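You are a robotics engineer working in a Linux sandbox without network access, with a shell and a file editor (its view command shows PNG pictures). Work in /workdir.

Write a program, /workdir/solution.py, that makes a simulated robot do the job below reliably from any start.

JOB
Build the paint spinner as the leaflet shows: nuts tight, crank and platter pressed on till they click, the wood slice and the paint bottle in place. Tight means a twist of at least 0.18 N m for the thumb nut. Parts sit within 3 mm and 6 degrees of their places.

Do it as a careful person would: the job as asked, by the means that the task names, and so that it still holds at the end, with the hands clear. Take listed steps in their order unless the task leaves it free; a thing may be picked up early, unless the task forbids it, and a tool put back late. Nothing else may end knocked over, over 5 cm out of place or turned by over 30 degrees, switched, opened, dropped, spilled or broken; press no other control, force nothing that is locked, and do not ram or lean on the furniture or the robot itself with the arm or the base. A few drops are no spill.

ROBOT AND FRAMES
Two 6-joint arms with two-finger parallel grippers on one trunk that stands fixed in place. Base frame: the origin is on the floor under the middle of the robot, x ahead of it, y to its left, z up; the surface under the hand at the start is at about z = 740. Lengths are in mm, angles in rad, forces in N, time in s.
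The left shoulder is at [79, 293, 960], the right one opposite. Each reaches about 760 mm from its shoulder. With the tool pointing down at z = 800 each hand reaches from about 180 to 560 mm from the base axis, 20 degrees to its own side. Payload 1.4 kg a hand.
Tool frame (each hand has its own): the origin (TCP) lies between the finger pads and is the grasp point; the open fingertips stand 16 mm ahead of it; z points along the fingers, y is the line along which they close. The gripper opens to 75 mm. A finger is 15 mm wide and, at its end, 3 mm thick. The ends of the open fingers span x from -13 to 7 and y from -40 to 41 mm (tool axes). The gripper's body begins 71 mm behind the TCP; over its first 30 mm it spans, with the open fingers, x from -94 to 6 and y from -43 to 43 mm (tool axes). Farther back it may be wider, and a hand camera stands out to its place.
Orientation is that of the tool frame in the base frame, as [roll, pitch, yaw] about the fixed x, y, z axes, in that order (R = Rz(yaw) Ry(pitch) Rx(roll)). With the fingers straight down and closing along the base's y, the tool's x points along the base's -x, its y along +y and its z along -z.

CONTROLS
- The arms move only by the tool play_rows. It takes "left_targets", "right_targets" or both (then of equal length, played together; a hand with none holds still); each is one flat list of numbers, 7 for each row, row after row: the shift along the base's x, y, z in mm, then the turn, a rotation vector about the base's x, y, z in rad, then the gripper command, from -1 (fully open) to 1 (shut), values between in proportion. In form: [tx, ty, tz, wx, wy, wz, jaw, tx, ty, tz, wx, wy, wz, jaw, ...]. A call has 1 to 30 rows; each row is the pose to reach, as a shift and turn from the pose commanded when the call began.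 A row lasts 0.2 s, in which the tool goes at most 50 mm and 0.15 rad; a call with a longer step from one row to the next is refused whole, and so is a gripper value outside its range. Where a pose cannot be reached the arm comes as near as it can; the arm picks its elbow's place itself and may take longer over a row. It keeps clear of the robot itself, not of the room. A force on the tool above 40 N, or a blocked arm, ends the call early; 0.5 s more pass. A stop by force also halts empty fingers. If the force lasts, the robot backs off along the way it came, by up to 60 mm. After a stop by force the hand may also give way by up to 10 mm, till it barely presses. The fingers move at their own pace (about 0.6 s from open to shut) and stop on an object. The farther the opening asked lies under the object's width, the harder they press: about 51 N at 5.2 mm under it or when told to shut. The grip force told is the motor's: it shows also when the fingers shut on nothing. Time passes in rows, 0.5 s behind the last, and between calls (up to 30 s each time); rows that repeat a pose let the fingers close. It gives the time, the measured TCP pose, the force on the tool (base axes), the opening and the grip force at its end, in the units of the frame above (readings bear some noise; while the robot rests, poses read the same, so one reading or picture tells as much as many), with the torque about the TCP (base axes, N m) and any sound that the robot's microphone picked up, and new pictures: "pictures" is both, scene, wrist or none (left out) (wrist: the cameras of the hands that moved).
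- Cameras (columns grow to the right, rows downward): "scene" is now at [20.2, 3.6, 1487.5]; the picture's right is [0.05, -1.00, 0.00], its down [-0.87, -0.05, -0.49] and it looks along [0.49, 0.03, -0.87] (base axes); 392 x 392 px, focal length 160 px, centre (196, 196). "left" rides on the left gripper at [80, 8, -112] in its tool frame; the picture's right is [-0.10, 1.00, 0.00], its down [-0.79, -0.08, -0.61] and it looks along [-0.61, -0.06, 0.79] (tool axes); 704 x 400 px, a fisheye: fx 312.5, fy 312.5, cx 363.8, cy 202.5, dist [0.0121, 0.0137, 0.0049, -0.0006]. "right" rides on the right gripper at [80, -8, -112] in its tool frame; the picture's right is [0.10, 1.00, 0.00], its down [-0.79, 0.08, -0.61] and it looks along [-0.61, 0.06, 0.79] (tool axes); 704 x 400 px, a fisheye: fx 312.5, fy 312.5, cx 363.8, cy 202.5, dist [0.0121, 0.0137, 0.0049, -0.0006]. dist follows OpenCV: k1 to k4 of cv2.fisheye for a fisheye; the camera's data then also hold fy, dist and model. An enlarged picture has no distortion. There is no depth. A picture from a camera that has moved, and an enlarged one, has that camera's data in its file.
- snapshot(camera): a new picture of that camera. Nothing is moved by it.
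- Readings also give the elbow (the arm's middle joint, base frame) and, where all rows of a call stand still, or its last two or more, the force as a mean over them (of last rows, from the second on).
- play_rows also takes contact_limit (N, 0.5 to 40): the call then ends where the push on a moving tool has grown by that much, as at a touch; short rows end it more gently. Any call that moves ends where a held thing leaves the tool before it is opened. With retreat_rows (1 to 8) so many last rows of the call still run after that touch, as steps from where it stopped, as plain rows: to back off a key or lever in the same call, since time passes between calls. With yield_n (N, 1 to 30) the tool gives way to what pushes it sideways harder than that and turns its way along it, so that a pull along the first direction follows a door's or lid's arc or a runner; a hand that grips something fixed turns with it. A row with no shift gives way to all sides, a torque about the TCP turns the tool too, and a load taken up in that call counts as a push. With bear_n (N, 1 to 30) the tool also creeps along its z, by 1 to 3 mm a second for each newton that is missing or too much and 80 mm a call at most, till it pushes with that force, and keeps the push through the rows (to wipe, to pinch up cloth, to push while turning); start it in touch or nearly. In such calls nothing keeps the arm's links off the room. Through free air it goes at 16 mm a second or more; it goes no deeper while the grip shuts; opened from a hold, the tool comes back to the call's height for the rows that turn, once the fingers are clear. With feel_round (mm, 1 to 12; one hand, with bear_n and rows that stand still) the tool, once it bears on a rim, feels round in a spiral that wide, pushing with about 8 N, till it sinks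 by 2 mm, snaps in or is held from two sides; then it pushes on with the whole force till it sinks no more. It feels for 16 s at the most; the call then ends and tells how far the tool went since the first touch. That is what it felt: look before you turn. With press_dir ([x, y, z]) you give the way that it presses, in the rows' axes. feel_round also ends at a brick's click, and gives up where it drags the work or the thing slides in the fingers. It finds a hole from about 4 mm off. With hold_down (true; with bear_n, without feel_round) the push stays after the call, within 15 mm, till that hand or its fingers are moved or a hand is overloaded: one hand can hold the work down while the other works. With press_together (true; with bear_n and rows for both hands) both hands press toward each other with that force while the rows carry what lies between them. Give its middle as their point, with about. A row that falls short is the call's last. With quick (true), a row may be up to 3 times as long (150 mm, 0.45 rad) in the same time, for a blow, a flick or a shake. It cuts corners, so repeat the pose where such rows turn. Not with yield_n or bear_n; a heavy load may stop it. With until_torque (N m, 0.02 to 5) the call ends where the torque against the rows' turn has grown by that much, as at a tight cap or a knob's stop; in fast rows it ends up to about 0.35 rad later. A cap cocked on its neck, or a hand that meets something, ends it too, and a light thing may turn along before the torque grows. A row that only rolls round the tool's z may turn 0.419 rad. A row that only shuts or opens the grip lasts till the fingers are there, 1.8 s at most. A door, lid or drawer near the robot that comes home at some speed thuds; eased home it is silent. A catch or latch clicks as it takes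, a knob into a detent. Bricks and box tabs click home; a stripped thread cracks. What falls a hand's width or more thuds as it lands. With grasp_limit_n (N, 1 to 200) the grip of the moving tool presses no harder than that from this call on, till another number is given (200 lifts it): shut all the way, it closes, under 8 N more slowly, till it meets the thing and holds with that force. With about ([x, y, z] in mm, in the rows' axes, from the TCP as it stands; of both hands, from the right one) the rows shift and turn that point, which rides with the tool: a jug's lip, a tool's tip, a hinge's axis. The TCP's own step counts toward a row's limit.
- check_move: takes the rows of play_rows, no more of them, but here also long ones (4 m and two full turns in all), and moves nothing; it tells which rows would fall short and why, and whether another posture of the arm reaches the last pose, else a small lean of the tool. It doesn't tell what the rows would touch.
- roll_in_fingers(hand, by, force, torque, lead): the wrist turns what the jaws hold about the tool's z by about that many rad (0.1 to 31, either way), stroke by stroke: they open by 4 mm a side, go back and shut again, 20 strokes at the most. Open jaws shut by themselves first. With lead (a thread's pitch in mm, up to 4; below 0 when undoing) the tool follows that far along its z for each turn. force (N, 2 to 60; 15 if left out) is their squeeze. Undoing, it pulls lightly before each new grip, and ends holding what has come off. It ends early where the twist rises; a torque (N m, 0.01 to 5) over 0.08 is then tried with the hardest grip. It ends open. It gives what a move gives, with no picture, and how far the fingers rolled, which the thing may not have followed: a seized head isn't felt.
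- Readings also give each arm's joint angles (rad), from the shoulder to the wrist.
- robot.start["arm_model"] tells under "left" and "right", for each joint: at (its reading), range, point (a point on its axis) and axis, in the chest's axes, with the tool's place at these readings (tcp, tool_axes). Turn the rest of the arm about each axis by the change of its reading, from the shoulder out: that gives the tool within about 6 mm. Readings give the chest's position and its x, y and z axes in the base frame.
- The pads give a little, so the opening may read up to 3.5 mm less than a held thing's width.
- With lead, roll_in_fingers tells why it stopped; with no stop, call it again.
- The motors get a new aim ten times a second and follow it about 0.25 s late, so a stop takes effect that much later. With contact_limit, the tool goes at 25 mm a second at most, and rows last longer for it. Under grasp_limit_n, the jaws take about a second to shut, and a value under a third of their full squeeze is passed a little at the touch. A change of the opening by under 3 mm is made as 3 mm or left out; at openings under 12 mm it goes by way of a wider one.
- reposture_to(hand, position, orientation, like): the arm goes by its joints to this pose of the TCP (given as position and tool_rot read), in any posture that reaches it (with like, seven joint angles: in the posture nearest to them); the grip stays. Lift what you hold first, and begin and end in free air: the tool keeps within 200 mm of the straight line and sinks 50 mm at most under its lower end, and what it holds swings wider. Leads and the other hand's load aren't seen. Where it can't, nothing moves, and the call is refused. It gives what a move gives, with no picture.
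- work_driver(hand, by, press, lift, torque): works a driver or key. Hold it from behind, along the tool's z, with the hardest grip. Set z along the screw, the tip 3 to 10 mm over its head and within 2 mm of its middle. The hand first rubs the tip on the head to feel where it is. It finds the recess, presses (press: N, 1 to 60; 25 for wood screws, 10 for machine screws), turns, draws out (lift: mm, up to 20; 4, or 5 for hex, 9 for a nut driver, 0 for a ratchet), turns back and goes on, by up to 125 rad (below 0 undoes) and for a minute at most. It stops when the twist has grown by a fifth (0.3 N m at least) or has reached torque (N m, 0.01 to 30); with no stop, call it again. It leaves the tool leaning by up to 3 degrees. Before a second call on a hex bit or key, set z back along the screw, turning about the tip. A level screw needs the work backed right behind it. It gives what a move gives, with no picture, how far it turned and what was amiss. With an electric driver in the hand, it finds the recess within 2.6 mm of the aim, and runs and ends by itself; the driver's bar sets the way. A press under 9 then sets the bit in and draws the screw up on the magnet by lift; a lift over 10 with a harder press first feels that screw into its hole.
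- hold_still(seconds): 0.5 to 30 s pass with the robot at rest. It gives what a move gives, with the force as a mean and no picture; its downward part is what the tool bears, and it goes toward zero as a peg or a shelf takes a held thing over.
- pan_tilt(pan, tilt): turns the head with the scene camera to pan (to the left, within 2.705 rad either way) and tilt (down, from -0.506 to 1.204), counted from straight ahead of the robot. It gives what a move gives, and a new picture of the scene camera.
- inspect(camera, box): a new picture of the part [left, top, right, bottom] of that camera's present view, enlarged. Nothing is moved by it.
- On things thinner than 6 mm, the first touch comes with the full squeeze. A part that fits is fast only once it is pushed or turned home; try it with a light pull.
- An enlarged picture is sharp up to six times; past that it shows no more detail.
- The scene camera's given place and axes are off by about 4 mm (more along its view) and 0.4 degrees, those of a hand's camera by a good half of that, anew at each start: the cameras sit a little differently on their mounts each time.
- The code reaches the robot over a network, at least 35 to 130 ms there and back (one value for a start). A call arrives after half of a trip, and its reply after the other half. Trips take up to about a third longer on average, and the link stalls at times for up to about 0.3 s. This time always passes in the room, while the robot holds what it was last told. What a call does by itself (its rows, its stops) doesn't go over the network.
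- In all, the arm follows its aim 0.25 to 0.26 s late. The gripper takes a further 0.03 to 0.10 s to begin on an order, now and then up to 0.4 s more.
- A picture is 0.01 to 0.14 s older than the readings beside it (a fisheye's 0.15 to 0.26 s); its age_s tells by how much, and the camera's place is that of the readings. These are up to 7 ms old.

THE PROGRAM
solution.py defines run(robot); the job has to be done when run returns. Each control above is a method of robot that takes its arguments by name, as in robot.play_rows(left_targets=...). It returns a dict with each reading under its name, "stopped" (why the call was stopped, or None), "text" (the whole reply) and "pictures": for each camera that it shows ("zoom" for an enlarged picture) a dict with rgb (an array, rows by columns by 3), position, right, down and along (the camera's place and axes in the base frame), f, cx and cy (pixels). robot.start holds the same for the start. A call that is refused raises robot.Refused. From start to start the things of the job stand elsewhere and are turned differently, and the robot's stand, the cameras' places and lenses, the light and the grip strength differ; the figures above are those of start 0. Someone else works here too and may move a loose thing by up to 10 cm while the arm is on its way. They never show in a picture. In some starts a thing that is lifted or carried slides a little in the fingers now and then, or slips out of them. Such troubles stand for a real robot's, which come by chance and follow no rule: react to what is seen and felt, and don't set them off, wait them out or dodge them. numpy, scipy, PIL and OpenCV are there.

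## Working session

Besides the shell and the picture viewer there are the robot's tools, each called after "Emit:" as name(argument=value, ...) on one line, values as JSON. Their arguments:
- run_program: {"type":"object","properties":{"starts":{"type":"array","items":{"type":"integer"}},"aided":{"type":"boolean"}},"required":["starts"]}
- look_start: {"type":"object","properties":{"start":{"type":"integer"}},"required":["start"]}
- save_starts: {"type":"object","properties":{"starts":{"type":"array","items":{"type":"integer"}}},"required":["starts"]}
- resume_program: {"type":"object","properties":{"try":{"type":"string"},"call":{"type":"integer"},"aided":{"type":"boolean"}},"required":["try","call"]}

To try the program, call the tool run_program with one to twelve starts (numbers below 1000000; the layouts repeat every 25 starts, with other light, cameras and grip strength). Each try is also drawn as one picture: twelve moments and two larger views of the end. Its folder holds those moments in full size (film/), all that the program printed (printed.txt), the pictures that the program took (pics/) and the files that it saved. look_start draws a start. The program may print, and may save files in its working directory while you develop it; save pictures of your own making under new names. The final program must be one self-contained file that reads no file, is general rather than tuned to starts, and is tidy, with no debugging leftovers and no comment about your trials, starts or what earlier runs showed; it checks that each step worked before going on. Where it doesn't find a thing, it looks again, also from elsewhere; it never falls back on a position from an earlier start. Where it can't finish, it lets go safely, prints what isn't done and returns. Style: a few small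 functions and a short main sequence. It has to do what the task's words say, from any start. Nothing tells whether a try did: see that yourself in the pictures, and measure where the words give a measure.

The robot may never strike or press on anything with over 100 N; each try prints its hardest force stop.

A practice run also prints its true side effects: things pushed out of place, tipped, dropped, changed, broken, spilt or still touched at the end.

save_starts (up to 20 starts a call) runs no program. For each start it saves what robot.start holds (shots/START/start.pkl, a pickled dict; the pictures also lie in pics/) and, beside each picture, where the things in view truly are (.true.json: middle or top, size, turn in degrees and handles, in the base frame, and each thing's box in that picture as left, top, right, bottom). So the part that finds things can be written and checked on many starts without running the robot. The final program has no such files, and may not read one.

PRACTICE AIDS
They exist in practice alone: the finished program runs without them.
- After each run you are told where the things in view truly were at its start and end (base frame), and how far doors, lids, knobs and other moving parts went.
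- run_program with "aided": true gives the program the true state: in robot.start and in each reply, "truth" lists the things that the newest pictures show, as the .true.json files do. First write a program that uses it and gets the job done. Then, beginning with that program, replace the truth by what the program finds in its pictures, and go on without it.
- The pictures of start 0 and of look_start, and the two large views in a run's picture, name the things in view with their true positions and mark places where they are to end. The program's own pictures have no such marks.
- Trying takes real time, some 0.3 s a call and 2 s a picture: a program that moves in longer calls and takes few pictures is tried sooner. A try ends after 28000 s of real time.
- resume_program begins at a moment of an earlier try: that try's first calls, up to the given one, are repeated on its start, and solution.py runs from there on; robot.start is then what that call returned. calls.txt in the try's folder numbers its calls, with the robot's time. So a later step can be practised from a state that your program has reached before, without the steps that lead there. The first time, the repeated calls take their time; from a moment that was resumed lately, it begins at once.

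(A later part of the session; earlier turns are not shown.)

```bash
cd /workdir/dev; wc -l src/*.py; cat build.sh; cat devlog.py; cat src/a_geom.py
```

```text
  102 src/a_geom.py
  211 src/b_view.py
  173 src/c_shape.py
  167 src/d_parts.py
  152 src/e_arm.py
  105 src/f_survey.py
  167 src/g_plan.py
  148 src/h_bench.py
  275 src/i_hand.py
 1500 total
#!/bin/sh
cd /workdir; cat dev/src/*.py "$@" dev/devlog.py > solution.py; python3 -c "import solution"; python3 -m pyflakes solution.py 2>/dev/null | head


# ==== development only
import pickle as _pickle, time as _time, traceback as _tb, os as _os
np.set_printoptions(precision=1, suppress=True, linewidth=170)
NOTES, SHOTS = [], []


def note(*a):
    line = " ".join("%.2f" % x if isinstance(x, float) else str(x) for x in a).replace("np.int64", "")
    open("notes.txt", "a").write("%4d %s\n" % (len(LOGGED.log) - 1, line))


def shot(views, shape, frame, others, share):
    out = []
    for v in views:
        p, _ = shape.edges(frame, v, others, 1.0)
        out.append((v.call, v.frame, np.float32(v.project(apply(frame, p)))))
    SHOTS.append((out, frame, share))


def checkpoint(bench, steps):
    bench.call("hold_still", seconds=0.5)
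    arms = [{k: v for k, v in vars(a).items() if k not in ("bench", "first_view")} for a in bench.arms]
    import copy as _c
    NOTES.append(_c.deepcopy(dict(arms=arms, parked=[a in bench.parked for a in bench.arms], scene_error=bench.scene_error, yaws=[s.yaw for s in steps], rises=[s.rise for s in steps],
                                  done=len(bench.mounted), key=_key(bench.state), call=len(LOGGED.log) - 1 + OFFSET[0])))
    note("CHECKPOINT", len(bench.mounted), "resume call", len(LOGGED.log) - 1 + OFFSET[0])


def _key(state):
    return np.r_[state["left_position"], state["right_position"], state["left_tool_rot"], state["right_tool_rot"], state["time_s"] / 20]


RESUME, OFFSET = False, [0]


def resumed(robot):
    import glob
    found = [c for f in glob.glob("/workdir/runs/*/ckpt.pkl") for c in _pickle.load(open(f, "rb"))]
    c = min(found, key=lambda c: np.abs(c["key"] - _key(robot.start)).sum())
    OFFSET[0] = c["call"]
    note("RESUMED", c["done"], np.abs(c["key"] - _key(robot.start)).sum())
    bench, steps = Bench.__new__(Bench), leaflet_steps()
    bench.robot, bench.state, bench.arms = robot, robot.start, []
    for d in c["arms"]:
        a = Arm.__new__(Arm); vars(a).update(d); a.bench = bench; bench.arms.append(a)
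    bench.base, bench.things, bench.mounted, bench.scene_error = Thing(BASE, np.eye(4), BASE.shape), [], [], c["scene_error"]
    bench.parked = {a for a, p in zip(bench.arms, c["parked"]) if p}
    bench.shuffle = np.random.default_rng(0); bench.setbacks = 0
    for s, y in zip(steps, c["yaws"]): s.yaw = y
    for s, y in zip(steps[:c["done"]], c.get("rises", [0] * 20)): s.rise = y
    for a in bench.arms: a.sag = np.r_[a.sag, 0, 0, 0][:6]
    for s in steps[:c["done"]]: bench.count_in(None, s)
    bench.things = [Thing(BASE, upright(450, 0, TABLE_Z), Shape(Layer(0, 100, circle(400))))]
    bench.survey()
    return bench, steps


class _Logged:
    def __init__(self, robot):
        self._robot, self.start, self.Refused = robot, robot.start, robot.Refused
        self.log = [("start", {}, self._strip(robot.start), 0)]

    def _strip(self, r):
        r = dict(r)
        r["pictures"] = {k: {a: b for a, b in p.items() if a != "rgb"} for k, p in r.get("pictures", {}).items()}
        return r

    def __getattr__(self, name):
        def call(**k):
            try:
                r = getattr(self._robot, name)(**k)
            except self.Refused as e:
                self.log.append((name, k, {"refused": str(e)}, _time.time()))
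                raise
            self.log.append((name, k, self._strip(r), _time.time()))
            odd = [l for l in r["text"].split("\n") if not l.startswith(("time_s", "left", "right", "chest", "head", "taken", "truth")) and name not in ("inspect", "snapshot", "pan_tilt")]
            if odd: note("  TEXT", " | ".join(odd)[:400])
            return r
        return call


_run = run


def run(robot):
    global LOGGED, RESUME
    RESUME = robot.start["time_s"] > 5
    LOGGED = _Logged(robot)
    t = _time.time()
    try:
        _run(LOGGED)
    except Exception:
        print(_tb.format_exc()[-700:]); note(_tb.format_exc())
    finally:
        _pickle.dump((LOGGED.log, NOTES), open("log.pkl", "wb"))
        _pickle.dump(NOTES, open("ckpt.pkl", "wb"))
        _pickle.dump(SHOTS, open("shots.pkl", "wb"))
        print("real time %.0f, cpu %.0f" % (_time.time() - t, _time.process_time()))
import copy
import itertools
from dataclasses import dataclass

import cv2
import numpy as np
from scipy.spatial.transform import Rotation

TABLE_Z = 740.0
DEG = np.pi / 180
UP = np.array([0.0, 0.0, 1.0])


# ---------------------------------------------------------------- poses (4 x 4 matrices, mm)

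def rot(vector):
    return Rotation.from_rotvec(vector).as_matrix()


def rotvec(matrix):
    return Rotation.from_matrix(matrix).as_rotvec()


def pose(position=(0, 0, 0), rotation=np.eye(3)):
    out = np.eye(4)
    out[:3, :3], out[:3, 3] = rotation, position
    return out


def upright(x, y, z, yaw=0.0):
    return pose((x, y, z), rot(UP * yaw))


def yaw_of(frame):
    return np.arctan2(frame[1, 0], frame[0, 0])


def inv(frame):
    return pose(-frame[:3, :3].T @ frame[:3, 3], frame[:3, :3].T)


def apply(frame, points):
    return np.asarray(points) @ frame[:3, :3].T + frame[:3, 3]


def apart(a, b):
    """Level distance between two poses."""
    return np.linalg.norm(a[:2, 3] - b[:2, 3])


def lean_of(frame):
    return np.arccos(np.clip(frame[2, 2], -1, 1))


def shifted(frame, shift):
    return pose(frame[:3, 3] + shift, frame[:3, :3])


def wrap(angle, period=2 * np.pi):
    return (angle + period / 2) % period - period / 2


def unit(vectors):
    return vectors / (np.linalg.norm(vectors, axis=-1, keepdims=True) + 1e-9)


# ---------------------------------------------------------------- kinematics

SHOULDER = {"left": np.array([60.0, 300.0, 960.0]), "right": np.array([60.0, -300.0, 960.0])}
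SHOULDER_OFFSET, UPPER_ARM, FOREARM, WRIST_LINK = 20.0, 264.0, 252.2, 74.0
WRIST_IN_TOOL = np.array([-44.0, 0.0, -166.3])
TOOL_DOWN = np.diag([-1.0, 1.0, -1.0])


def tool_rotation(heading, tilt):
    """Fingers down, closing level and across the heading, tips leaning ahead by tilt."""
    return rot(UP * heading) @ rot([0, -tilt, 0]) @ TOOL_DOWN


def inverse_kinematics(side, tool):
    """Swing, shoulder, elbow bend, wrist pitch, wrist side and roll for tool poses, and the arm's stretch."""
    x, y, z = (tool[..., :3, :3] @ WRIST_IN_TOOL + tool[..., :3, 3] - SHOULDER[side]).T
    swing = np.arctan2(y, x)
    hand = rot(-np.multiply.outer(swing, UP)) @ tool[..., :3, :3] @ TOOL_DOWN
    lean, aside = np.arctan2(-hand[..., 0, 2], hand[..., 2, 2]), np.arcsin(np.clip(-hand[..., 1, 2], -1, 1))
    roll = np.arctan2(hand[..., 1, 0], hand[..., 1, 1])
    out = np.hypot(x, y) - SHOULDER_OFFSET - WRIST_LINK * np.sin(lean)
    up = z + WRIST_LINK * np.cos(lean)
    stretch = np.hypot(out, up)
    bend = np.arccos(np.clip((stretch ** 2 - UPPER_ARM ** 2 - FOREARM ** 2) / (2 * UPPER_ARM * FOREARM), -1, 1))
    shoulder = np.arctan2(out, up) - np.arctan2(FOREARM * np.sin(bend), UPPER_ARM + FOREARM * np.cos(bend))
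    return np.array([swing, shoulder, bend, np.pi - 0.240 - shoulder - bend - lean, aside, roll]), stretch


def forward_kinematics(side, joints):
    swing, shoulder, bend, pitch, aside, roll = joints
    lean = np.pi - 0.240 - shoulder - bend - pitch
    out = UPPER_ARM * np.sin(shoulder) + FOREARM * np.sin(shoulder + bend) + WRIST_LINK * np.sin(lean)
    up = UPPER_ARM * np.cos(shoulder) + FOREARM * np.cos(shoulder + bend) - WRIST_LINK * np.cos(lean)
    rotation = Rotation.from_euler("ZYX", [swing, -lean, aside]).as_matrix() @ rot(UP * roll) @ TOOL_DOWN
    wrist = SHOULDER[side] + rot(UP * swing) @ [out + SHOULDER_OFFSET, 0, up]
    return pose(wrist - rotation @ WRIST_IN_TOOL, rotation)
```

```bash
cd /workdir/dev; cat src/b_view.py src/c_shape.py
```

```text
# ---------------------------------------------------------------- pictures

class View:
    """A picture with its lens and the camera's pose in the world."""

    def __init__(self, picture):
        self.rgb = np.ascontiguousarray(picture["rgb"])
        self.focal, self.centre = picture["f"], np.array([picture["cx"], picture["cy"]]) - 0.5
        self.dist = picture.get("dist")
        u, _, v = np.linalg.svd(np.array([picture["right"], picture["down"], picture["along"]], float).T)
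        self.frame = pose(picture["position"], u @ v)
        self.free = np.full(self.rgb.shape[:2], 255, np.uint8)
        self.smoothed = {}

    def tones(self, scale):
        """The picture smoothed for its scale in pixels a millimetre, with contrast alike in light and shade."""
        sigma = max(0.6, round(0.15 * scale, 1))
        if sigma not in self.smoothed:
            self.smoothed[sigma] = np.log(blur(self.rgb.astype(np.float32), sigma) + 25)
        return self.smoothed[sigma]

    def without(self, things, margin):
        """The same view with these things masked out."""
        view = copy.copy(self)
        view.free = self.free.copy()
        for thing in things:
            for layer in thing.shape.layers:
                view.hide(apply(thing.frame, layer.hull), margin)
        return view

    def nudged(self, step):
        view = copy.copy(self)
        view.frame = nudged(self.frame, step, self.frame[:3, 3])
        return view

    def pixels(self, local):
        """Pixels of points given in the camera's axes; points behind it land far outside."""
        if self.dist is None:
            return self.centre + self.focal * local[..., :2] / np.maximum(local[..., 2:], 1e-3)
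        radius = np.linalg.norm(local[..., :2], axis=-1, keepdims=True) + 1e-9
        angle = np.arctan2(radius, local[..., 2:])
        bent = angle * np.polyval([*self.dist[::-1], 1], angle ** 2)
        return self.centre + self.focal * local[..., :2] * np.where(angle < 1.12, bent, 9) / radius

    def project(self, points):
        return self.pixels(apply(inv(self.frame), points))

    def sample(self, image, pixels):
        return cv2.remap(image, np.clip(pixels, -9, 9999).astype(np.float32), None, cv2.INTER_LINEAR)

    def sees(self, pixels):
        return self.sample(self.free, np.atleast_3d(pixels.T).T).reshape(pixels.shape[:-1]) == 255

    def hide(self, points, margin=2):
        """Mark the convex outline of these world points as not to be used."""
        local = apply(inv(self.frame), points)
        pixels = self.pixels(local[local[:, 2] > 5])
        pixels = pixels[np.abs(pixels).max(axis=1) < 2500]
        if len(pixels) > 2:
            hull = cv2.convexHull(np.round(pixels).astype(np.int32))
            cv2.fillConvexPoly(self.free, hull, 0)
            cv2.polylines(self.free, [hull], True, 0, 2 * margin)


def blur(image, sigma, valid=None):
    if valid is None:
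        return cv2.GaussianBlur(image, (0, 0), sigma)
    weight = valid.astype(np.float32)
    return blur(image * weight[..., None], sigma) / (blur(weight, sigma)[..., None] + 1e-4)


def grain(rgb, valid):
    """Fine brightness and colour pattern of a surface, free of shading and exposure."""
    logs = np.log(rgb.astype(np.float32) + 10)
    logs = np.dstack([logs[..., 1], 2 * (logs[..., 0] - logs[..., 2])])
    return np.tanh((blur(logs, 0.9, valid) - blur(logs, 6, valid)) * 10) * valid[..., None]


def robust_step(jacobian, residual, scale, prior, offset):
    """Gauss-Newton step with Cauchy weights; prior holds the standard deviation of each unknown."""
    step = np.zeros(len(prior))
    for width in (4, 2, 1, 1, 1):
        miss = (residual - jacobian @ step).reshape(len(residual), -1)
        weight = 1 / (1 + (miss ** 2).sum(axis=1) / (width * scale) ** 2)
        rows = (jacobian.T * np.sqrt(weight) / scale).T.reshape(-1, len(prior))
        wanted = (residual.T * np.sqrt(weight) / scale).T.ravel()
        normal = rows.T @ rows + np.diag(1 / prior ** 2)
        step = np.linalg.solve(normal, rows.T @ wanted - offset / prior ** 2)
    return step, weight, np.linalg.inv(normal)


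def nudged(frame, step, pivot):
    """The frame after a small shift and a turn about the pivot."""
    return pose(pivot + step[:3], rot(step[3:])) @ pose(-pivot) @ frame


def motion_jacobian(points, pivot):
    """How points move with the six numbers that nudged() takes."""
    turn = np.cross(np.eye(3), (points - pivot)[:, None, :]).transpose(0, 2, 1)
    return np.concatenate([np.broadcast_to(np.eye(3), turn.shape), turn], axis=2)


def table_jacobian(places, eye):
    """How the table points that a camera sees move when it is nudged."""
    rays = places - eye
    level = np.broadcast_to(np.eye(2), (len(rays), 2, 2))
    return np.concatenate([level, -(rays[:, :2] / rays[:, 2:])[..., None]], axis=2) @ motion_jacobian(places, eye)


class TableMap:
    """The table top seen from straight above, one pixel a millimetre. Its wood grain tells where a hand camera is."""

    ORIGIN, SHAPE, HALF = np.array([100, -760]), (800, 1520), 14

    def __init__(self, views):
        rows, columns = np.indices(self.SHAPE, np.float32)
        self.grid = np.dstack([rows + self.ORIGIN[0], columns + self.ORIGIN[1], 0 * rows + TABLE_Z]).astype(np.float32)
        self.eye = views[0].frame[:3, 3]
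        self.rgb, self.seen = np.zeros(self.grid.shape, np.float32), np.zeros(self.SHAPE, bool)
        for view in views:
            self.paste(view)
        cy, cx = self.eye[:2] - self.ORIGIN + 0.5
        self.view = View({"rgb": self.rgb, "f": self.eye[2] - TABLE_Z, "cx": cx, "cy": cy, "position": self.eye,
                          "right": (0, 1, 0), "down": (1, 0, 0), "along": (0, 0, -1)})
        self.view.free = self.seen * np.uint8(255)
        self.grain = self.usable = None

    def paste(self, view):
        pixels = view.project(self.grid)
        rgb, inside = view.sample(view.rgb, pixels).astype(np.float32), view.sees(pixels)
        shared = inside & self.seen
        if shared.sum() > 200:
            rgb *= np.median((self.rgb[shared] + 1) / (rgb[shared] + 1), axis=0)
        new = inside & ~self.seen
        self.rgb[new], self.seen[new] = rgb[new], True

    def cell(self, points):
        return np.clip(np.round(np.asarray(points)[..., :2] - self.ORIGIN).astype(int), 0, np.array(self.SHAPE) - 1)

    def learn_grain(self, bare):
        self.usable, self.grain = bare, grain(self.rgb, bare)

    def matches(self, view, reach):
        """Patches of the picture found again on the map: their places, shifts and how sharply these are fixed."""
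        eye, half = view.frame[:3, 3], self.HALF
        span = min(420.0, 3.5 * (eye[2] - TABLE_Z))
        edge = half + reach
        low = np.maximum(self.cell(eye - span), edge)
        high = np.minimum(self.cell(eye + span), np.array(self.SHAPE) - edge - 1)
        area = np.s_[low[0]:high[0], low[1]:high[1]]
        grid = self.grid[area]
        pixels = view.project(grid)
        valid = view.sees(pixels) & (np.linalg.norm(grid[..., :2] - eye[:2], axis=2) < span)
        flat = grain(view.sample(blur(view.rgb, max(0.3, 0.4 * view.focal / (1.5 * (eye[2] - TABLE_Z)))), pixels), valid)
        whole = cv2.blur((valid & self.usable[area]).astype(np.float32), (2 * half + 1,) * 2, borderType=cv2.BORDER_CONSTANT)
        stride = max(8, int(np.sqrt((whole > 0.9).sum() / (150 if reach > 6 else 350))))
        found = []
        for i, j in np.argwhere(whole[half:-half:stride, half:-half:stride] > 0.9) * stride + half:
            row, column = low + (i, j)
            score = cv2.matchTemplate(self.grain[row - edge:row + edge + 1, column - edge:column + edge + 1],
                                      flat[i - half:i + half + 1, j - half:j + half + 1], cv2.TM_CCORR_NORMED)
            a, b = np.unravel_index(score.argmax(), score.shape)
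            if score[a, b] < 0.6 or min(a, b) == 0 or max(a, b) == 2 * reach:
                continue
            s = score[a - 1:a + 2, b - 1:b + 2].astype(float)
            cross = (s[0, 2] + s[2, 0] - s[0, 0] - s[2, 2]) / 4
            curve = np.array([[2 * s[1, 1] - s[0, 1] - s[2, 1], cross], [cross, 2 * s[1, 1] - s[1, 0] - s[1, 2]]])
            if np.linalg.eigvalsh(curve)[0] > 0.002:
                fine = np.linalg.solve(curve, [(s[2, 1] - s[0, 1]) / 2, (s[1, 2] - s[1, 0]) / 2]).clip(-1, 1)
                sharp = np.linalg.cholesky(curve / (1.02 - s[1, 1]) / 2).T
                found.append((grid[i, j], np.array([a, b]) - reach + fine, sharp))
        return [np.array(column, float) for column in zip(*found)]

    def locate(self, view, reach):
        """Correct the view's pose; returns the covariance of the fix about the camera, or None."""
        start, offset = view.frame, np.zeros(6)
        prior = np.array([3, 3, 3, 0.02, 0.02, 0.02]) * reach / 6
        for window in [w for w in (30, 12, 5) if w <= reach] + [2]:
            found = self.matches(view, window)
            if not found or len(found[0]) < 12:
                break
            places, shifts, sharp = found
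            if window > 5:
                _, agree = cv2.findHomography(places[:, :2], places[:, :2] + shifts, cv2.RANSAC, 2.0)
                if agree is None or agree.sum() < 12:
                    break
                places, shifts, sharp = (column[agree.ravel() > 0] for column in found)
            eye = view.frame[:3, 3]
            step, weight, spread = robust_step(sharp @ table_jacobian(places, eye), (sharp @ shifts[..., None])[..., 0],
                                               0.1 * window + 0.1, prior, offset)
            view.frame, offset = nudged(view.frame, step, eye), offset + step
            if window == 2 and (weight > 0.5).sum() >= 12:
                self.quality = (weight > 0.5).sum(), len(weight)
                return spread
        view.frame = start
        return None

    def tilt_error(self, views):
        """The turn of the scene camera that makes the map agree with these located hand pictures."""
        rows, misses = [], []
        for k, view in enumerate(views):
            places, shifts, sharp = self.matches(view, 3)
            row = np.zeros((len(places), 2, 2 + 6 * len(views)))
            row[..., :2] = -table_jacobian(places, self.eye)[..., 3:5]
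            row[..., 2 + 6 * k:8 + 6 * k] = table_jacobian(places, view.frame[:3, 3])
            rows.append(sharp @ row)
            misses.append((sharp @ shifts[..., None])[..., 0])
        prior = np.r_[0.01, 0.01, [10, 10, 10, 0.03, 0.03, 0.03] * len(views)]
        return robust_step(np.vstack(rows), np.vstack(misses), 0.3, prior, 0 * prior)[0][:2]


# ---------------------------------------------------------------- shapes, and fitting them to pictures

def circle(radius, x=0.0, y=0.0, corners=48, first=0.0):
    turns = first + np.arange(corners) * 2 * np.pi / corners
    return np.c_[x + radius * np.cos(turns), y + radius * np.sin(turns)]


def rectangle(length, width):
    corners = np.array([[1, -1], [1, 1], [-1, 1], [-1, -1]]) * [length / 2, width / 2]
    return np.linspace(corners, np.roll(corners, -1, axis=0), 6, endpoint=False, axis=1).reshape(-1, 2)


def box_points(*spans, step=np.inf):
    return np.array(list(itertools.product(*(np.linspace(a, b, 2 + int(abs(b - a) // step)) for a, b in spans))))


def cog(teeth, *flank):
    """A gear's outline from one tooth flank, given as (radius, half thickness) from root to tip."""
    tooth = [(r, -w) for r, w in flank] + list(flank[::-1])
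    return np.vstack([tooth @ rot(-UP * 2 * np.pi * k / teeth)[:2, :2] for k in range(teeth)])


class Layer:
    """An anticlockwise outline, less its holes, that stands between two heights. A thin one shows its top rim only."""

    CELL, BORDER = 0.25, 20

    def __init__(self, low, high, outline, *holes):
        self.low, self.high, self.loops = low, high, [outline] + [hole[::-1] for hole in holes]
        self.hull = np.vstack([np.c_[outline, 0 * outline[:, 0] + z] for z in (low, high)])
        self.corner = outline.min(axis=0) - self.BORDER
        inside = np.zeros(np.int32((outline.max(axis=0) + self.BORDER - self.corner) / self.CELL) + 1, np.uint8)
        cv2.fillPoly(inside, [np.int32((loop - self.corner)[:, ::-1] / self.CELL * 8) for loop in self.loops], 1, shift=3)
        self.flat = self.CELL * (cv2.distanceTransform(1 - inside, cv2.DIST_L2, 5) - cv2.distanceTransform(inside, cv2.DIST_L2, 5))

    def moved(self, frame):
        loops = [loop @ frame[:2, :2].T + frame[:2, 3] for loop in self.loops]
        return Layer(self.low + frame[2, 3], self.high + frame[2, 3], loops[0], *(hole[::-1] for hole in loops[1:]))

    def gap(self, points):
        """Distance from the layer or what lies under it."""
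        cell = np.clip(np.int32((points[..., :2] - self.corner) / self.CELL + 0.5), 0, np.array(self.flat.shape) - 1)
        return np.maximum(self.flat[cell[..., 0], cell[..., 1]], points[..., 2] - self.high)

    def edges(self, eye, spacing):
        """Rows of point, tangent and outward direction along the rims and down the outline as seen from eye."""
        rows = []
        for loop in self.loops:
            sides = np.roll(loop, -1, axis=0) - loop
            ends = np.r_[0, np.cumsum(np.linalg.norm(sides, axis=1))]
            along = np.arange(spacing / 2, ends[-1], spacing)
            k = np.searchsorted(ends, along) - 1
            out = np.c_[unit(sides)[:, ::-1] * [1, -1], 0 * ends[1:]]
            points = loop[k] + unit(sides[k]) * (along - ends[k])[:, None]
            for z in (self.high, self.low)[:1 + (self.high - self.low > 1.1)]:
                rows.append(np.c_[points, 0 * k + z, unit(sides[k]), 0 * k, out[k] + UP])
            facing = ((eye[:2] - loop) * out[:, :2]).sum(axis=1) > 0
            if loop is self.loops[0] and self.high - self.low > 1.1:
                for k in np.flatnonzero(facing != np.roll(facing, 1)):
                    rows += [[[*loop[k], z, *UP, *unit(out[k] + out[k - 1])]]
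                             for z in np.arange(self.low + spacing / 2, self.high, spacing)]
        return np.vstack(rows)


class Shape:
    def __init__(self, *layers):
        self.layers = layers
        self.height = max(layer.high for layer in layers)
        self.hull = np.vstack([layer.hull for layer in layers])
        self.radius = np.linalg.norm(self.hull[:, :2], axis=1).max()

    def distance(self, points):
        return np.min([np.maximum(layer.gap(points), layer.low - points[..., 2]) for layer in self.layers], axis=0)

    def footprint(self):
        """Level points that fill the shape's outline."""
        points = box_points(*zip(self.hull.min(axis=0)[:2], self.hull.max(axis=0)[:2]), (0, 0), step=12)[::2]
        inside = np.min([layer.gap(points) for layer in self.layers], axis=0) < 0.5
        return np.vstack([points[inside], max(self.layers, key=lambda layer: layer.flat.size).hull[::6] * [1, 1, 0]])

    def edges(self, frame, view, others=(), spacing=1.5):
        """Points and tangents, in the shape's frame, of the edges that the view shows."""
        eye = apply(inv(frame), view.frame[:3, 3])
        rows = np.vstack([layer.edges(eye, spacing) for layer in self.layers])
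        rows = rows[view.sees(view.project(apply(frame, rows[:, :3])))]
        lifted = rows[:, :3] + 0.4 * rows[:, 6:]
        rays = lifted[:, None] + unit(eye - lifted)[:, None] * np.cumsum(np.linspace(0.3, 5, 36))[:, None]
        hidden = self.distance(rays).min(axis=1) < 0
        for other in others:
            hidden |= other.shape.distance(apply(inv(other.frame) @ frame, rays)).min(axis=1) < 0
        return rows[~hidden, :3], rows[~hidden, 3:6]


def edge_normals(view, points, tangents):
    pixels = view.project(points)
    return pixels, unit(view.project(points + 0.1 * tangents) - pixels)[:, ::-1] * [1, -1]


def scale_at(view, frame):
    return view.focal / np.linalg.norm(frame[:3, 3] - view.frame[:3, 3])


def edge_directions(view, scale):
    """For each pixel the doubled angle of the edge there, as a vector as long as the edge is clear (0 to 1)."""
    gx, gy = (cv2.Scharr(view.tones(scale), cv2.CV_32F, *axis) / 32 * max(1, 0.3 * scale) for axis in ((1, 0), (0, 1)))
    xx, yy, xy = (gx * gx).sum(axis=2), (gy * gy).sum(axis=2), (gx * gy).sum(axis=2)
    return blur(np.dstack([xx - yy, 2 * xy]) / (xx + yy + 0.05 ** 2)[..., None], max(0.5, 0.3 * scale))


def search(view, shape, frame, reach, turns=(0.0,), others=(), directions=None):
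    """The best of the shape's level shifts and turns, and how well its edges match there."""
    if directions is None:
        directions = edge_directions(view, scale_at(view, frame))
    steps = np.arange(-reach, reach + 0.1, 1.0)
    shifts = np.array([(x, y, 0) for x in steps for y in steps])
    best = (-1.0, frame)
    for turn in turns:
        turned = frame @ upright(0, 0, 0, turn)
        points, tangents = shape.edges(turned, view, others, max(1.5, shape.radius / 25))
        if len(points) < 10:
            continue
        points = apply(turned, points)
        nx, ny = edge_normals(view, points, tangents @ turned[:3, :3].T)[1].T
        found = view.sample(directions, view.project(points + shifts[:, None]))
        scores = (found * np.c_[nx * nx - ny * ny, 2 * nx * ny]).sum(axis=2).mean(axis=1)
        if scores.max() > best[0]:
            best = scores.max(), shifted(turned, shifts[scores.argmax()])
    return best


def edge_misses(view, image, points, tangents, window):
    """How far, in mm across each edge, the picture shows it from where it is expected; how the miss changes as
    the point moves; and how clear the edge is."""
    pixels, normals = edge_normals(view, points, tangents)
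    change = np.stack([((view.project(points + 0.1 * axis) - pixels) * normals).sum(axis=1) * 10 for axis in np.eye(3)], 1)
    scale = np.linalg.norm(change, axis=1) + 1e-6
    across = np.arange(-16, 17) / 12 * window
    lines = pixels[:, None] + normals[:, None] * (scale[:, None] * across)[..., None]
    beside = (normals[:, ::-1] * [1, -1] * scale[:, None] * 0.4)[:, None]
    profile = sum(view.sample(image, lines + k * beside) for k in (-1, 0, 1)) / 3
    slope = np.linalg.norm(profile[:, 2:] - profile[:, :-2], axis=2) / (window / 6 * np.minimum(scale, 3.3))[:, None]
    peaks = (slope[:, 1:-1] >= slope[:, 2:]) & (slope[:, 1:-1] > slope[:, :-2])
    k = (peaks * np.sqrt(slope[:, 1:-1]) * np.exp(-(across[2:-2] / window) ** 2)).argmax(axis=1)
    left, middle, right = (slope[np.arange(len(k)), k + n] for n in range(3))
    miss = across[k + 2] + window / 24 * np.clip((right - left) / (2 * middle - left - right + 1e-9), -1, 1)
    clear = middle ** 2 / (middle ** 2 + 0.03 ** 2) * peaks.any(axis=1) * view.sees(lines[np.arange(len(k)), k + 2])
    return miss, change / scale[:, None], clear


def refine(views, shape, frame, prior, others=(), windows=(2.0, 1.2, 0.8)):
    """Fit the shape's edges; prior gives the freedom of shift and turn. Returns the pose and the share matched."""
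    pivot, offset, share = frame[:3, 3], np.zeros(6), 0.0
    images = [view.tones(scale_at(view, frame)) for view in views]
    for window in windows:
        rows, misses, clears = [], [], []
        for view, image in zip(views, images):
            points, tangents = shape.edges(frame, view, others, 1.0)
            if len(points):
                points = apply(frame, points)
                miss, change, clear = edge_misses(view, image, points, tangents @ frame[:3, :3].T, window)
                rows.append((change[:, None] @ motion_jacobian(points, pivot))[:, 0] * np.sqrt(clear)[:, None])
                misses.append(miss * np.sqrt(clear))
                clears.append(clear)
        if not rows:
            return frame, 0.0
        step, weight, _ = robust_step(np.vstack(rows), np.concatenate(misses), 0.1 + 0.15 * window, np.array(prior), offset)
        frame, offset, share = nudged(frame, step, pivot), offset + step, np.mean(weight * np.concatenate(clears))
    return frame, share


ON_TABLE = (1.0, 1.0, 1e-4, 1e-6, 1e-6, 0.05)
```

```bash
cd /workdir/dev; cat src/d_parts.py src/e_arm.py
```

```text
# ---------------------------------------------------------------- the kit (outlines stop short of the bevels)

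BOARD_TOP, ROW_Y, WELL = 18.0, 5.0, (112.0, -43.0)
STUDS, AXLES = (-122.0, 122.0), (-60.2, 6.4, 48.5)
ROUND = 0


@dataclass(eq=False)
class Kind:
    name: str
    count: int
    tint: tuple              # logarithm of its colour over that of the table's wood
    symmetry: int            # how often it looks the same in a full turn
    width: float             # between the fingers
    tip_height: float        # of the fingertips over its underside
    shape: Shape
    grip_at: tuple = (0.0, 0.0)
    grip_turns: tuple = (0.0,)

    def alike(self, frame):
        """The poses that put such a thing in the same place."""
        count = self.symmetry or 24
        return frame[..., None, :, :] @ [upright(0, 0, 0, 2 * np.pi * k / count) for k in range(count)]


@dataclass(eq=False)
class Thing:
    kind: Kind
    frame: np.ndarray
    shape: Shape


def gear(teeth, height):
    pitch = 1.75 * teeth
    flank = (pitch - 4.5, 2.3), (pitch - 0.4, 2.4), (pitch + 2.85, 0.7)
    return Shape(Layer(0.4, 9.6, cog(teeth, *flank)), Layer(9.6, height - 0.8, circle(8.9), circle(4.25)))


def base_shape():
    layers = [Layer(0.5, 17.5, rectangle(280, 134), circle(14.9, *WELL))]
    for places, radius, tip, height in (STUDS, 2.9, 2.0, 61.0), (AXLES, 3.95, 2.5, 45.6):
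        for x in places:
            layers += [Layer(BOARD_TOP, height - 2.7, circle(radius, x, ROW_Y)),
                       Layer(height - 0.2, height, circle(tip, x, ROW_Y))]
    return Shape(*layers)


def cover_shape():
    holes = [circle(3.75, x) for x in STUDS] + [circle(9.8, x) for x in AXLES]
    return Shape(Layer(0.5, 7.5, rectangle(272, 42), *holes), Layer(7.5, 11.1, circle(14.9, AXLES[2]), holes[-1]))


def ring(low, high, *radii):
    return Layer(low, high, *map(circle, radii))


def tube(height, outer, inner):
    return Shape(ring(0.65, height - 0.75, outer, inner), ring(height - 0.7, height, outer - 0.6, inner + 0.65))


def nut_shape():
    def dodecagons(*radii):
        return [circle(radius, corners=12, first=15 * DEG) for radius in radii]

    return Shape(Layer(4.5, 12.3, *dodecagons(13, 3.3)), Layer(12.3, 13, *dodecagons(12.4, 3.9)))


def crank_shape():
    def arm(bevel):
        return np.vstack([circle(18 - bevel, corners=12)[3:10], circle(9 - bevel, 31, corners=12)[[10, 11, 0, 1, 2]]])

    handle = [Layer(z - 1, z, circle(radius, 31)) for z, radius in ((19.3, 6.1), (35.5, 7.4), (39, 4.95))]
    return Shape(Layer(12.5, 18.3, arm(0)), Layer(18.3, 19, arm(0.65)), ring(0.7, 8.6, 17.9), *handle)


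BASE = Kind("base", 1, (0.27, 0.27, 0.3), 1, 8, 22, base_shape(), (AXLES[1], ROW_Y), tuple(np.arange(24) * 15 * DEG))
COVER = Kind("cover", 1, (-0.56, -0.07, 0.72), 1, 42, 1.5, cover_shape(), (0, 0), (0, np.pi))
GUARD = Kind("splash guard", 1, (0.11, 0.29, 0.58), ROUND, 3, 22,
             Shape(ring(0.8, 34.2, 53.9, 50.8), ring(0.8, 2.4, 50.8, 15.6)), (0, 52.4), (0, np.pi))
LARGE_GEAR = Kind("large gear", 1, (0.31, 0.29, -0.7), 24, 18, 15, gear(24, 38))
PLATTER = Kind("platter", 1, (-0.86, 0.13, 0.5), ROUND, 58, 10,
               Shape(ring(16.5, 20.1, 28.9, 25), ring(13, 16.5, 28.9), ring(0.8, 13, 13)))
MEDIUM_GEAR = Kind("medium gear", 1, (-0.72, 0, -0.18), 14, 18, 11.5, gear(14, 21))
SLICE = Kind("wood slice", 1, (0.41, 0.44, 0.48), ROUND, 48, 7, Shape(ring(15.5, 16, 22), ring(1.2, 14.5, 23.8)))
SMALL_GEAR = Kind("small gear", 1, (-0.17, -1.0, -0.88), 10, 18, 15, gear(10, 38))
CRANK = Kind("crank", 1, (0.44, 0.11, -0.18), 1, 36, 4, crank_shape(), (0, 0), (0, np.pi))
BOTTLE = Kind("paint bottle", 1, (0.19, 0.07, -1.35), ROUND, 28, 30,
              Shape(ring(1, 44, 14), ring(51.2, 61.8, 8.1), ring(61.8, 77.5, 2.4)))
NUT = Kind("thumb nut", 2, (0.1, 0.05, -0.55), 12, 25.5, 5.5, nut_shape())
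WASHER = Kind("washer", 3, (0.32, 0.5, 0.8), ROUND, 22, 1.5, tube(8, 11, 4.35))
SLEEVE = Kind("sleeve", 2, (-1.2, -1.05, -0.73), ROUND, 18, 4, tube(22, 9, 3.35))
PUSH_POINT = Kind("point to push on", 0, (), ROUND, 0, 0, None, (3.0, 0.0))
GEARS = LARGE_GEAR, MEDIUM_GEAR, SMALL_GEAR
KINDS = BASE, COVER, GUARD, LARGE_GEAR, PLATTER, MEDIUM_GEAR, SLICE, SMALL_GEAR, CRANK, BOTTLE, NUT, WASHER, SLEEVE


@dataclass(eq=False)
class Seat:
    """A part's place on the base. Entry is the height over it at which the part first meets its pin or rim,
    rise the height at which it rests until it is screwed or pressed home."""
    kind: Kind
    x: float
    y: float
    z: float
    entry: float
    rise: float = 0.0
    yaw: float = 0.0

    def frame(self):
        return upright(self.x, self.y, self.z + self.rise, self.yaw)


def assembly(seats):
    return Shape(*BASE.shape.layers, *(layer.moved(seat.frame()) for seat in seats for layer in seat.kind.shape.layers))


def leaflet_steps():
    large, medium, small = AXLES
    return [*(Seat(WASHER, x, ROW_Y, 18, 27.6) for x in AXLES),
            *(Seat(kind, x, ROW_Y, 26, 19.6) for kind, x in zip(GEARS, AXLES)),
            *(Seat(SLEEVE, x, ROW_Y, 18, 43) for x in STUDS),
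            Seat(COVER, 0, ROW_Y, 40, 24),
            *(Seat(NUT, x, ROW_Y, 48, 7.5, rise=5.5) for x in STUDS),
            Seat(CRANK, large, ROW_Y, 55, 4, rise=5),
            Seat(GUARD, small, ROW_Y, 48, 4),
            Seat(PLATTER, small, ROW_Y, 55, 4, rise=5),
            Seat(SLICE, small, ROW_Y, 71.5, 4.5),
            Seat(BOTTLE, *WELL, 3, 15)]


# ---------------------------------------------------------------- the hand (tool frame)

# Cross-sections of a finger: z, x on the camera's side, x on the far side, thickness.
FINGER = np.array([[16, 5.6, -1.9, 2.9], [10, 6, -8.9, 3.7], [0, 7, -17.2, 4.7], [-10, 8, -23.9, 5.4],
                   [-28, 9, -34.8, 10.8], [-45, 10, -75.8, 17.1], [-60, 12, -94, 23]])
BODY = box_points((-94, 10), (-48, 48), (-68, -100), step=15)


def finger_sections(width, sign):
    return np.array([box_points((near, far), (sign * width / 2, sign * (width / 2 + thick)), (z, z))[::2]
                     for z, near, far, thick in FINGER])


def hand_points(width):
    """Points all over the fingers, the gripper's body, its camera and the camera's line of sight."""
    points = [BODY, box_points((68, 94), (-22, 22), (-98, -126), step=11), np.linspace((28, 0, -35), (80, 0, -112), 10)]
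    for z in np.r_[16:-12:-3, -15:-60:-6]:
        near, far, thick = (np.interp(-z, -FINGER[:, 0], column) for column in FINGER.T[1:])
        side = box_points((near, far - 3), (width / 2, width / 2 + thick), (z, z), step=7)[::2]
        points += [side, side * [1, -1, 1]]
    return np.vstack(points)


class FingerOutline:
    """The edges of the fingers that stand out in the hand's own picture."""

    def __init__(self, width):
        corners = [finger_sections(width, sign)[:-1] for sign in (1, -1)]
        lines = [np.vstack([c[::-1, 2], c[:1, 0], c[:, 1]]) for c in corners]
        ends = np.vstack([np.stack([line[:-1], line[1:]], axis=1) for line in lines])
        self.points = np.linspace(ends[:, 0], ends[:, 1], 17)[1::2].reshape(-1, 3)
        self.tangents = np.tile(unit(ends[:, 1] - ends[:, 0]), (8, 1))

    def edges(self, *_):
        return self.points, self.tangents


# ---------------------------------------------------------------- arms

class Failure(Exception):
    """A step did not go as planned."""


class Stopped(Failure):
    """A move ended early."""


def heading_of(tool):
    return np.arctan2(-tool[0, 1], tool[1, 1])


class Arm:
    """One arm. Its readings are off by a shift and by a few degrees in the wrist's joints; pictures tell by how much.
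    Its joints trail their commands, so each is led by its lag in the way that it last went."""

    LAG = np.array([3, 13, 9, 5, 4, 5]) * 1e-3

    def __init__(self, bench, side):
        self.bench, self.side, self.opening = bench, side, 75.0
        self.slip, self.twist = np.zeros(3), np.zeros(6)
        self.held = self.grasp = None
        self.start_afresh()
        view = View(bench.state["pictures"][side])
        fingers, _ = refine([view], FingerOutline(self.told("width")), self.aim, (3, 3, 3, 1e-5, 1e-5, 1e-5),
                            windows=(5, 3, 1.5, 1))
        self.mount = inv(fingers) @ view.frame
        self.first_view, self.first_reading = self.masked(view), self.aim

    def start_afresh(self):
        self.aim, self.lead, self.sag = self.reading(), np.zeros(6), np.zeros(6)
        self.start_from_here()

    def start_from_here(self):
        """Let the next move begin where the hand is, not where it was sent."""
        self.goal = inverse_kinematics(self.side, self.reading())[0]

    def told(self, name):
        return self.bench.state[f"{self.side}_{name}"]

    def reading(self):
        return pose(self.told("position"), Rotation.from_euler("xyz", self.told("tool_rot")).as_matrix())

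    def joints(self, tools):
        """The joint readings, and the arm's stretch, at true poses of the tool."""
        joints, stretch = inverse_kinematics(self.side, pose(-self.slip) @ tools)
        return (joints.T - self.twist).T, stretch

    def pose_at(self, joints):
        return shifted(forward_kinematics(self.side, joints + self.twist), self.slip)

    def tool(self):
        return self.pose_at(inverse_kinematics(self.side, self.reading())[0])

    def learn(self, camera, reading):
        """Take over the correction that a located picture gives."""
        true, joints = camera @ inv(self.mount), inverse_kinematics(self.side, reading)[0]
        wrists = [Rotation.from_matrix(rot(-UP * joints[0]) @ frame[:3, :3] @ TOOL_DOWN) for frame in (true, reading)]
        self.twist[3:] = wrap(wrists[0].as_euler("YXZ") - wrists[1].as_euler("YXZ"))
        self.slip = self.slip + true[:3, 3] - self.pose_at(joints)[:3, 3]

    def reaches(self, tools, spare=0.0):
        """Whether the arm is long enough for these poses; spare (1 for a working pose) leaves room for corrections."""
        joints, stretch = self.joints(tools)
        return (stretch < 508 - 6 * spare) & (joints[3] < 1.52 - 0.04 * spare)

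    def clears_trunk(self, tools):
        wrist, link, camera = (tools[:, :3] @ [*point, 1] - self.slip for point in (WRIST_IN_TOOL, (-44, 0, -240), (80, 0, -112)))
        return (np.minimum(wrist, link)[:, 0] > 255) & (np.linalg.norm((camera - SHOULDER[self.side])[:, :2], axis=1) > 105)

    def line(self, start, end, step):
        """Poses along a straight line, turning the way that the wrist can."""
        swings = [self.joints(frame)[0][0] for frame in (start, end)]
        turn = swings[1] + wrap(heading_of(end) - swings[1]) - swings[0] - wrap(heading_of(start) - swings[0])
        shift, rest = end[:3, 3] - start[:3, 3], rotvec(rot(-UP * turn) @ end[:3, :3] @ start[:3, :3].T)
        count = int(max(np.linalg.norm(shift) / step, np.hypot(turn, np.linalg.norm(rest)) / min(0.125, step / 80))) + 1
        return [pose(start[:3, 3] + shift * part, rot(UP * turn * part) @ rot(rest * part) @ start[:3, :3])
                for part in np.arange(1, count + 1) / count]

    def drawn_in(self, frame):
        inward = unit((SHOULDER[self.side] - frame[:3, 3]) * [1, 1, 0])
        for _ in range(200):
            if self.reaches(frame):
                break
            frame = shifted(frame, inward)
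        return frame

    def play(self, aims, **options):
        """Play commanded poses, one a row, or more where a row would be too long."""
        rows = []
        for last, aim in zip([self.aim] + aims, aims):
            move = inv(last) @ aim
            fits = np.linalg.norm(move[:3, 3]) < 49 and np.linalg.norm(rotvec(move[:3, :3])) < 0.147
            rows += [aim] if fits else self.line(last, aim, 45)
        jaw = float(np.clip(1 - self.opening / 37.5, -1, 1))
        for part in np.array_split(rows, (len(rows) + 20) // 21):
            targets = [[*(aim[:3, 3] - self.aim[:3, 3]), *rotvec(aim[:3, :3] @ self.aim[:3, :3].T), jaw] for aim in part]
            reply = self.bench.call("play_rows", **{f"{self.side}_targets": np.ravel(targets).tolist()}, **options)
            self.aim = part[-1]
            if reply["stopped"]:
                self.start_afresh()
                raise Stopped(reply["stopped"])

    def move(self, *targets, step=35, pause=True, **options):
        """Go through true poses of the tool."""
        aims = []
        for target in targets:
            for frame in self.line(self.pose_at(self.goal), target, step):
                last, self.goal = self.goal, self.joints(self.drawn_in(frame))[0]
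                self.lead = np.clip(self.lead + (self.goal - last) / 2e-3, -1, 1)
                aim = forward_kinematics(self.side, self.goal + self.lead * self.LAG)
                aims.append(nudged(aim, self.sag, aim[:3, 3]))
            aims += aims[-1:] * pause
        self.play(aims, **options)

    def settle(self, target, level=1.2, height=2.0):
        """Go to a pose in free air, again and again till the hand is that near it."""
        for _ in range(4):
            self.move(target, step=6)
            goal, tool = self.pose_at(self.goal), self.tool()
            miss, turn = (goal - tool)[:3, 3], rotvec(goal[:3, :3] @ tool[:3, :3].T)
            note("  settle", miss, turn / DEG, self.sag[:3], self.sag[3:] / DEG)  # dbg
            if np.linalg.norm(miss[:2]) < level and abs(miss[2]) < height and np.linalg.norm(turn) < 1.2 * DEG:
                break
            self.sag = np.clip(self.sag + 0.9 * np.r_[miss, turn] - 0.7 * np.r_[miss.clip(-5, 5), turn.clip(-DEG, DEG)], -20, 20)
            self.start_from_here()

    def set_jaw(self, width, **options):
        self.opening = width
        self.play([self.aim] * 3, **options)

    def picture(self, box=None):
        """The hand camera's picture, or an enlarged part of it."""
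        if box is None:
            return self.masked(View(self.bench.call("snapshot", camera=self.side)["pictures"][self.side]))
        return self.masked(View(self.bench.call("inspect", camera=self.side, box=list(map(float, box)))["pictures"]["zoom"]))

    def masked(self, view):
        """The view at the camera's true pose, with the hand itself masked out."""
        tool = self.tool()
        view.frame = tool @ self.mount
        view.call = len(LOGGED.log) - 1  # dbg
        for sign in (1, -1):
            sections = finger_sections(self.told("width"), sign)
            for pair in zip(sections, sections[1:]):
                view.hide(apply(tool, np.vstack(pair)), int(view.focal / 130))
        view.hide(apply(tool, BODY), 6)
        return view
```

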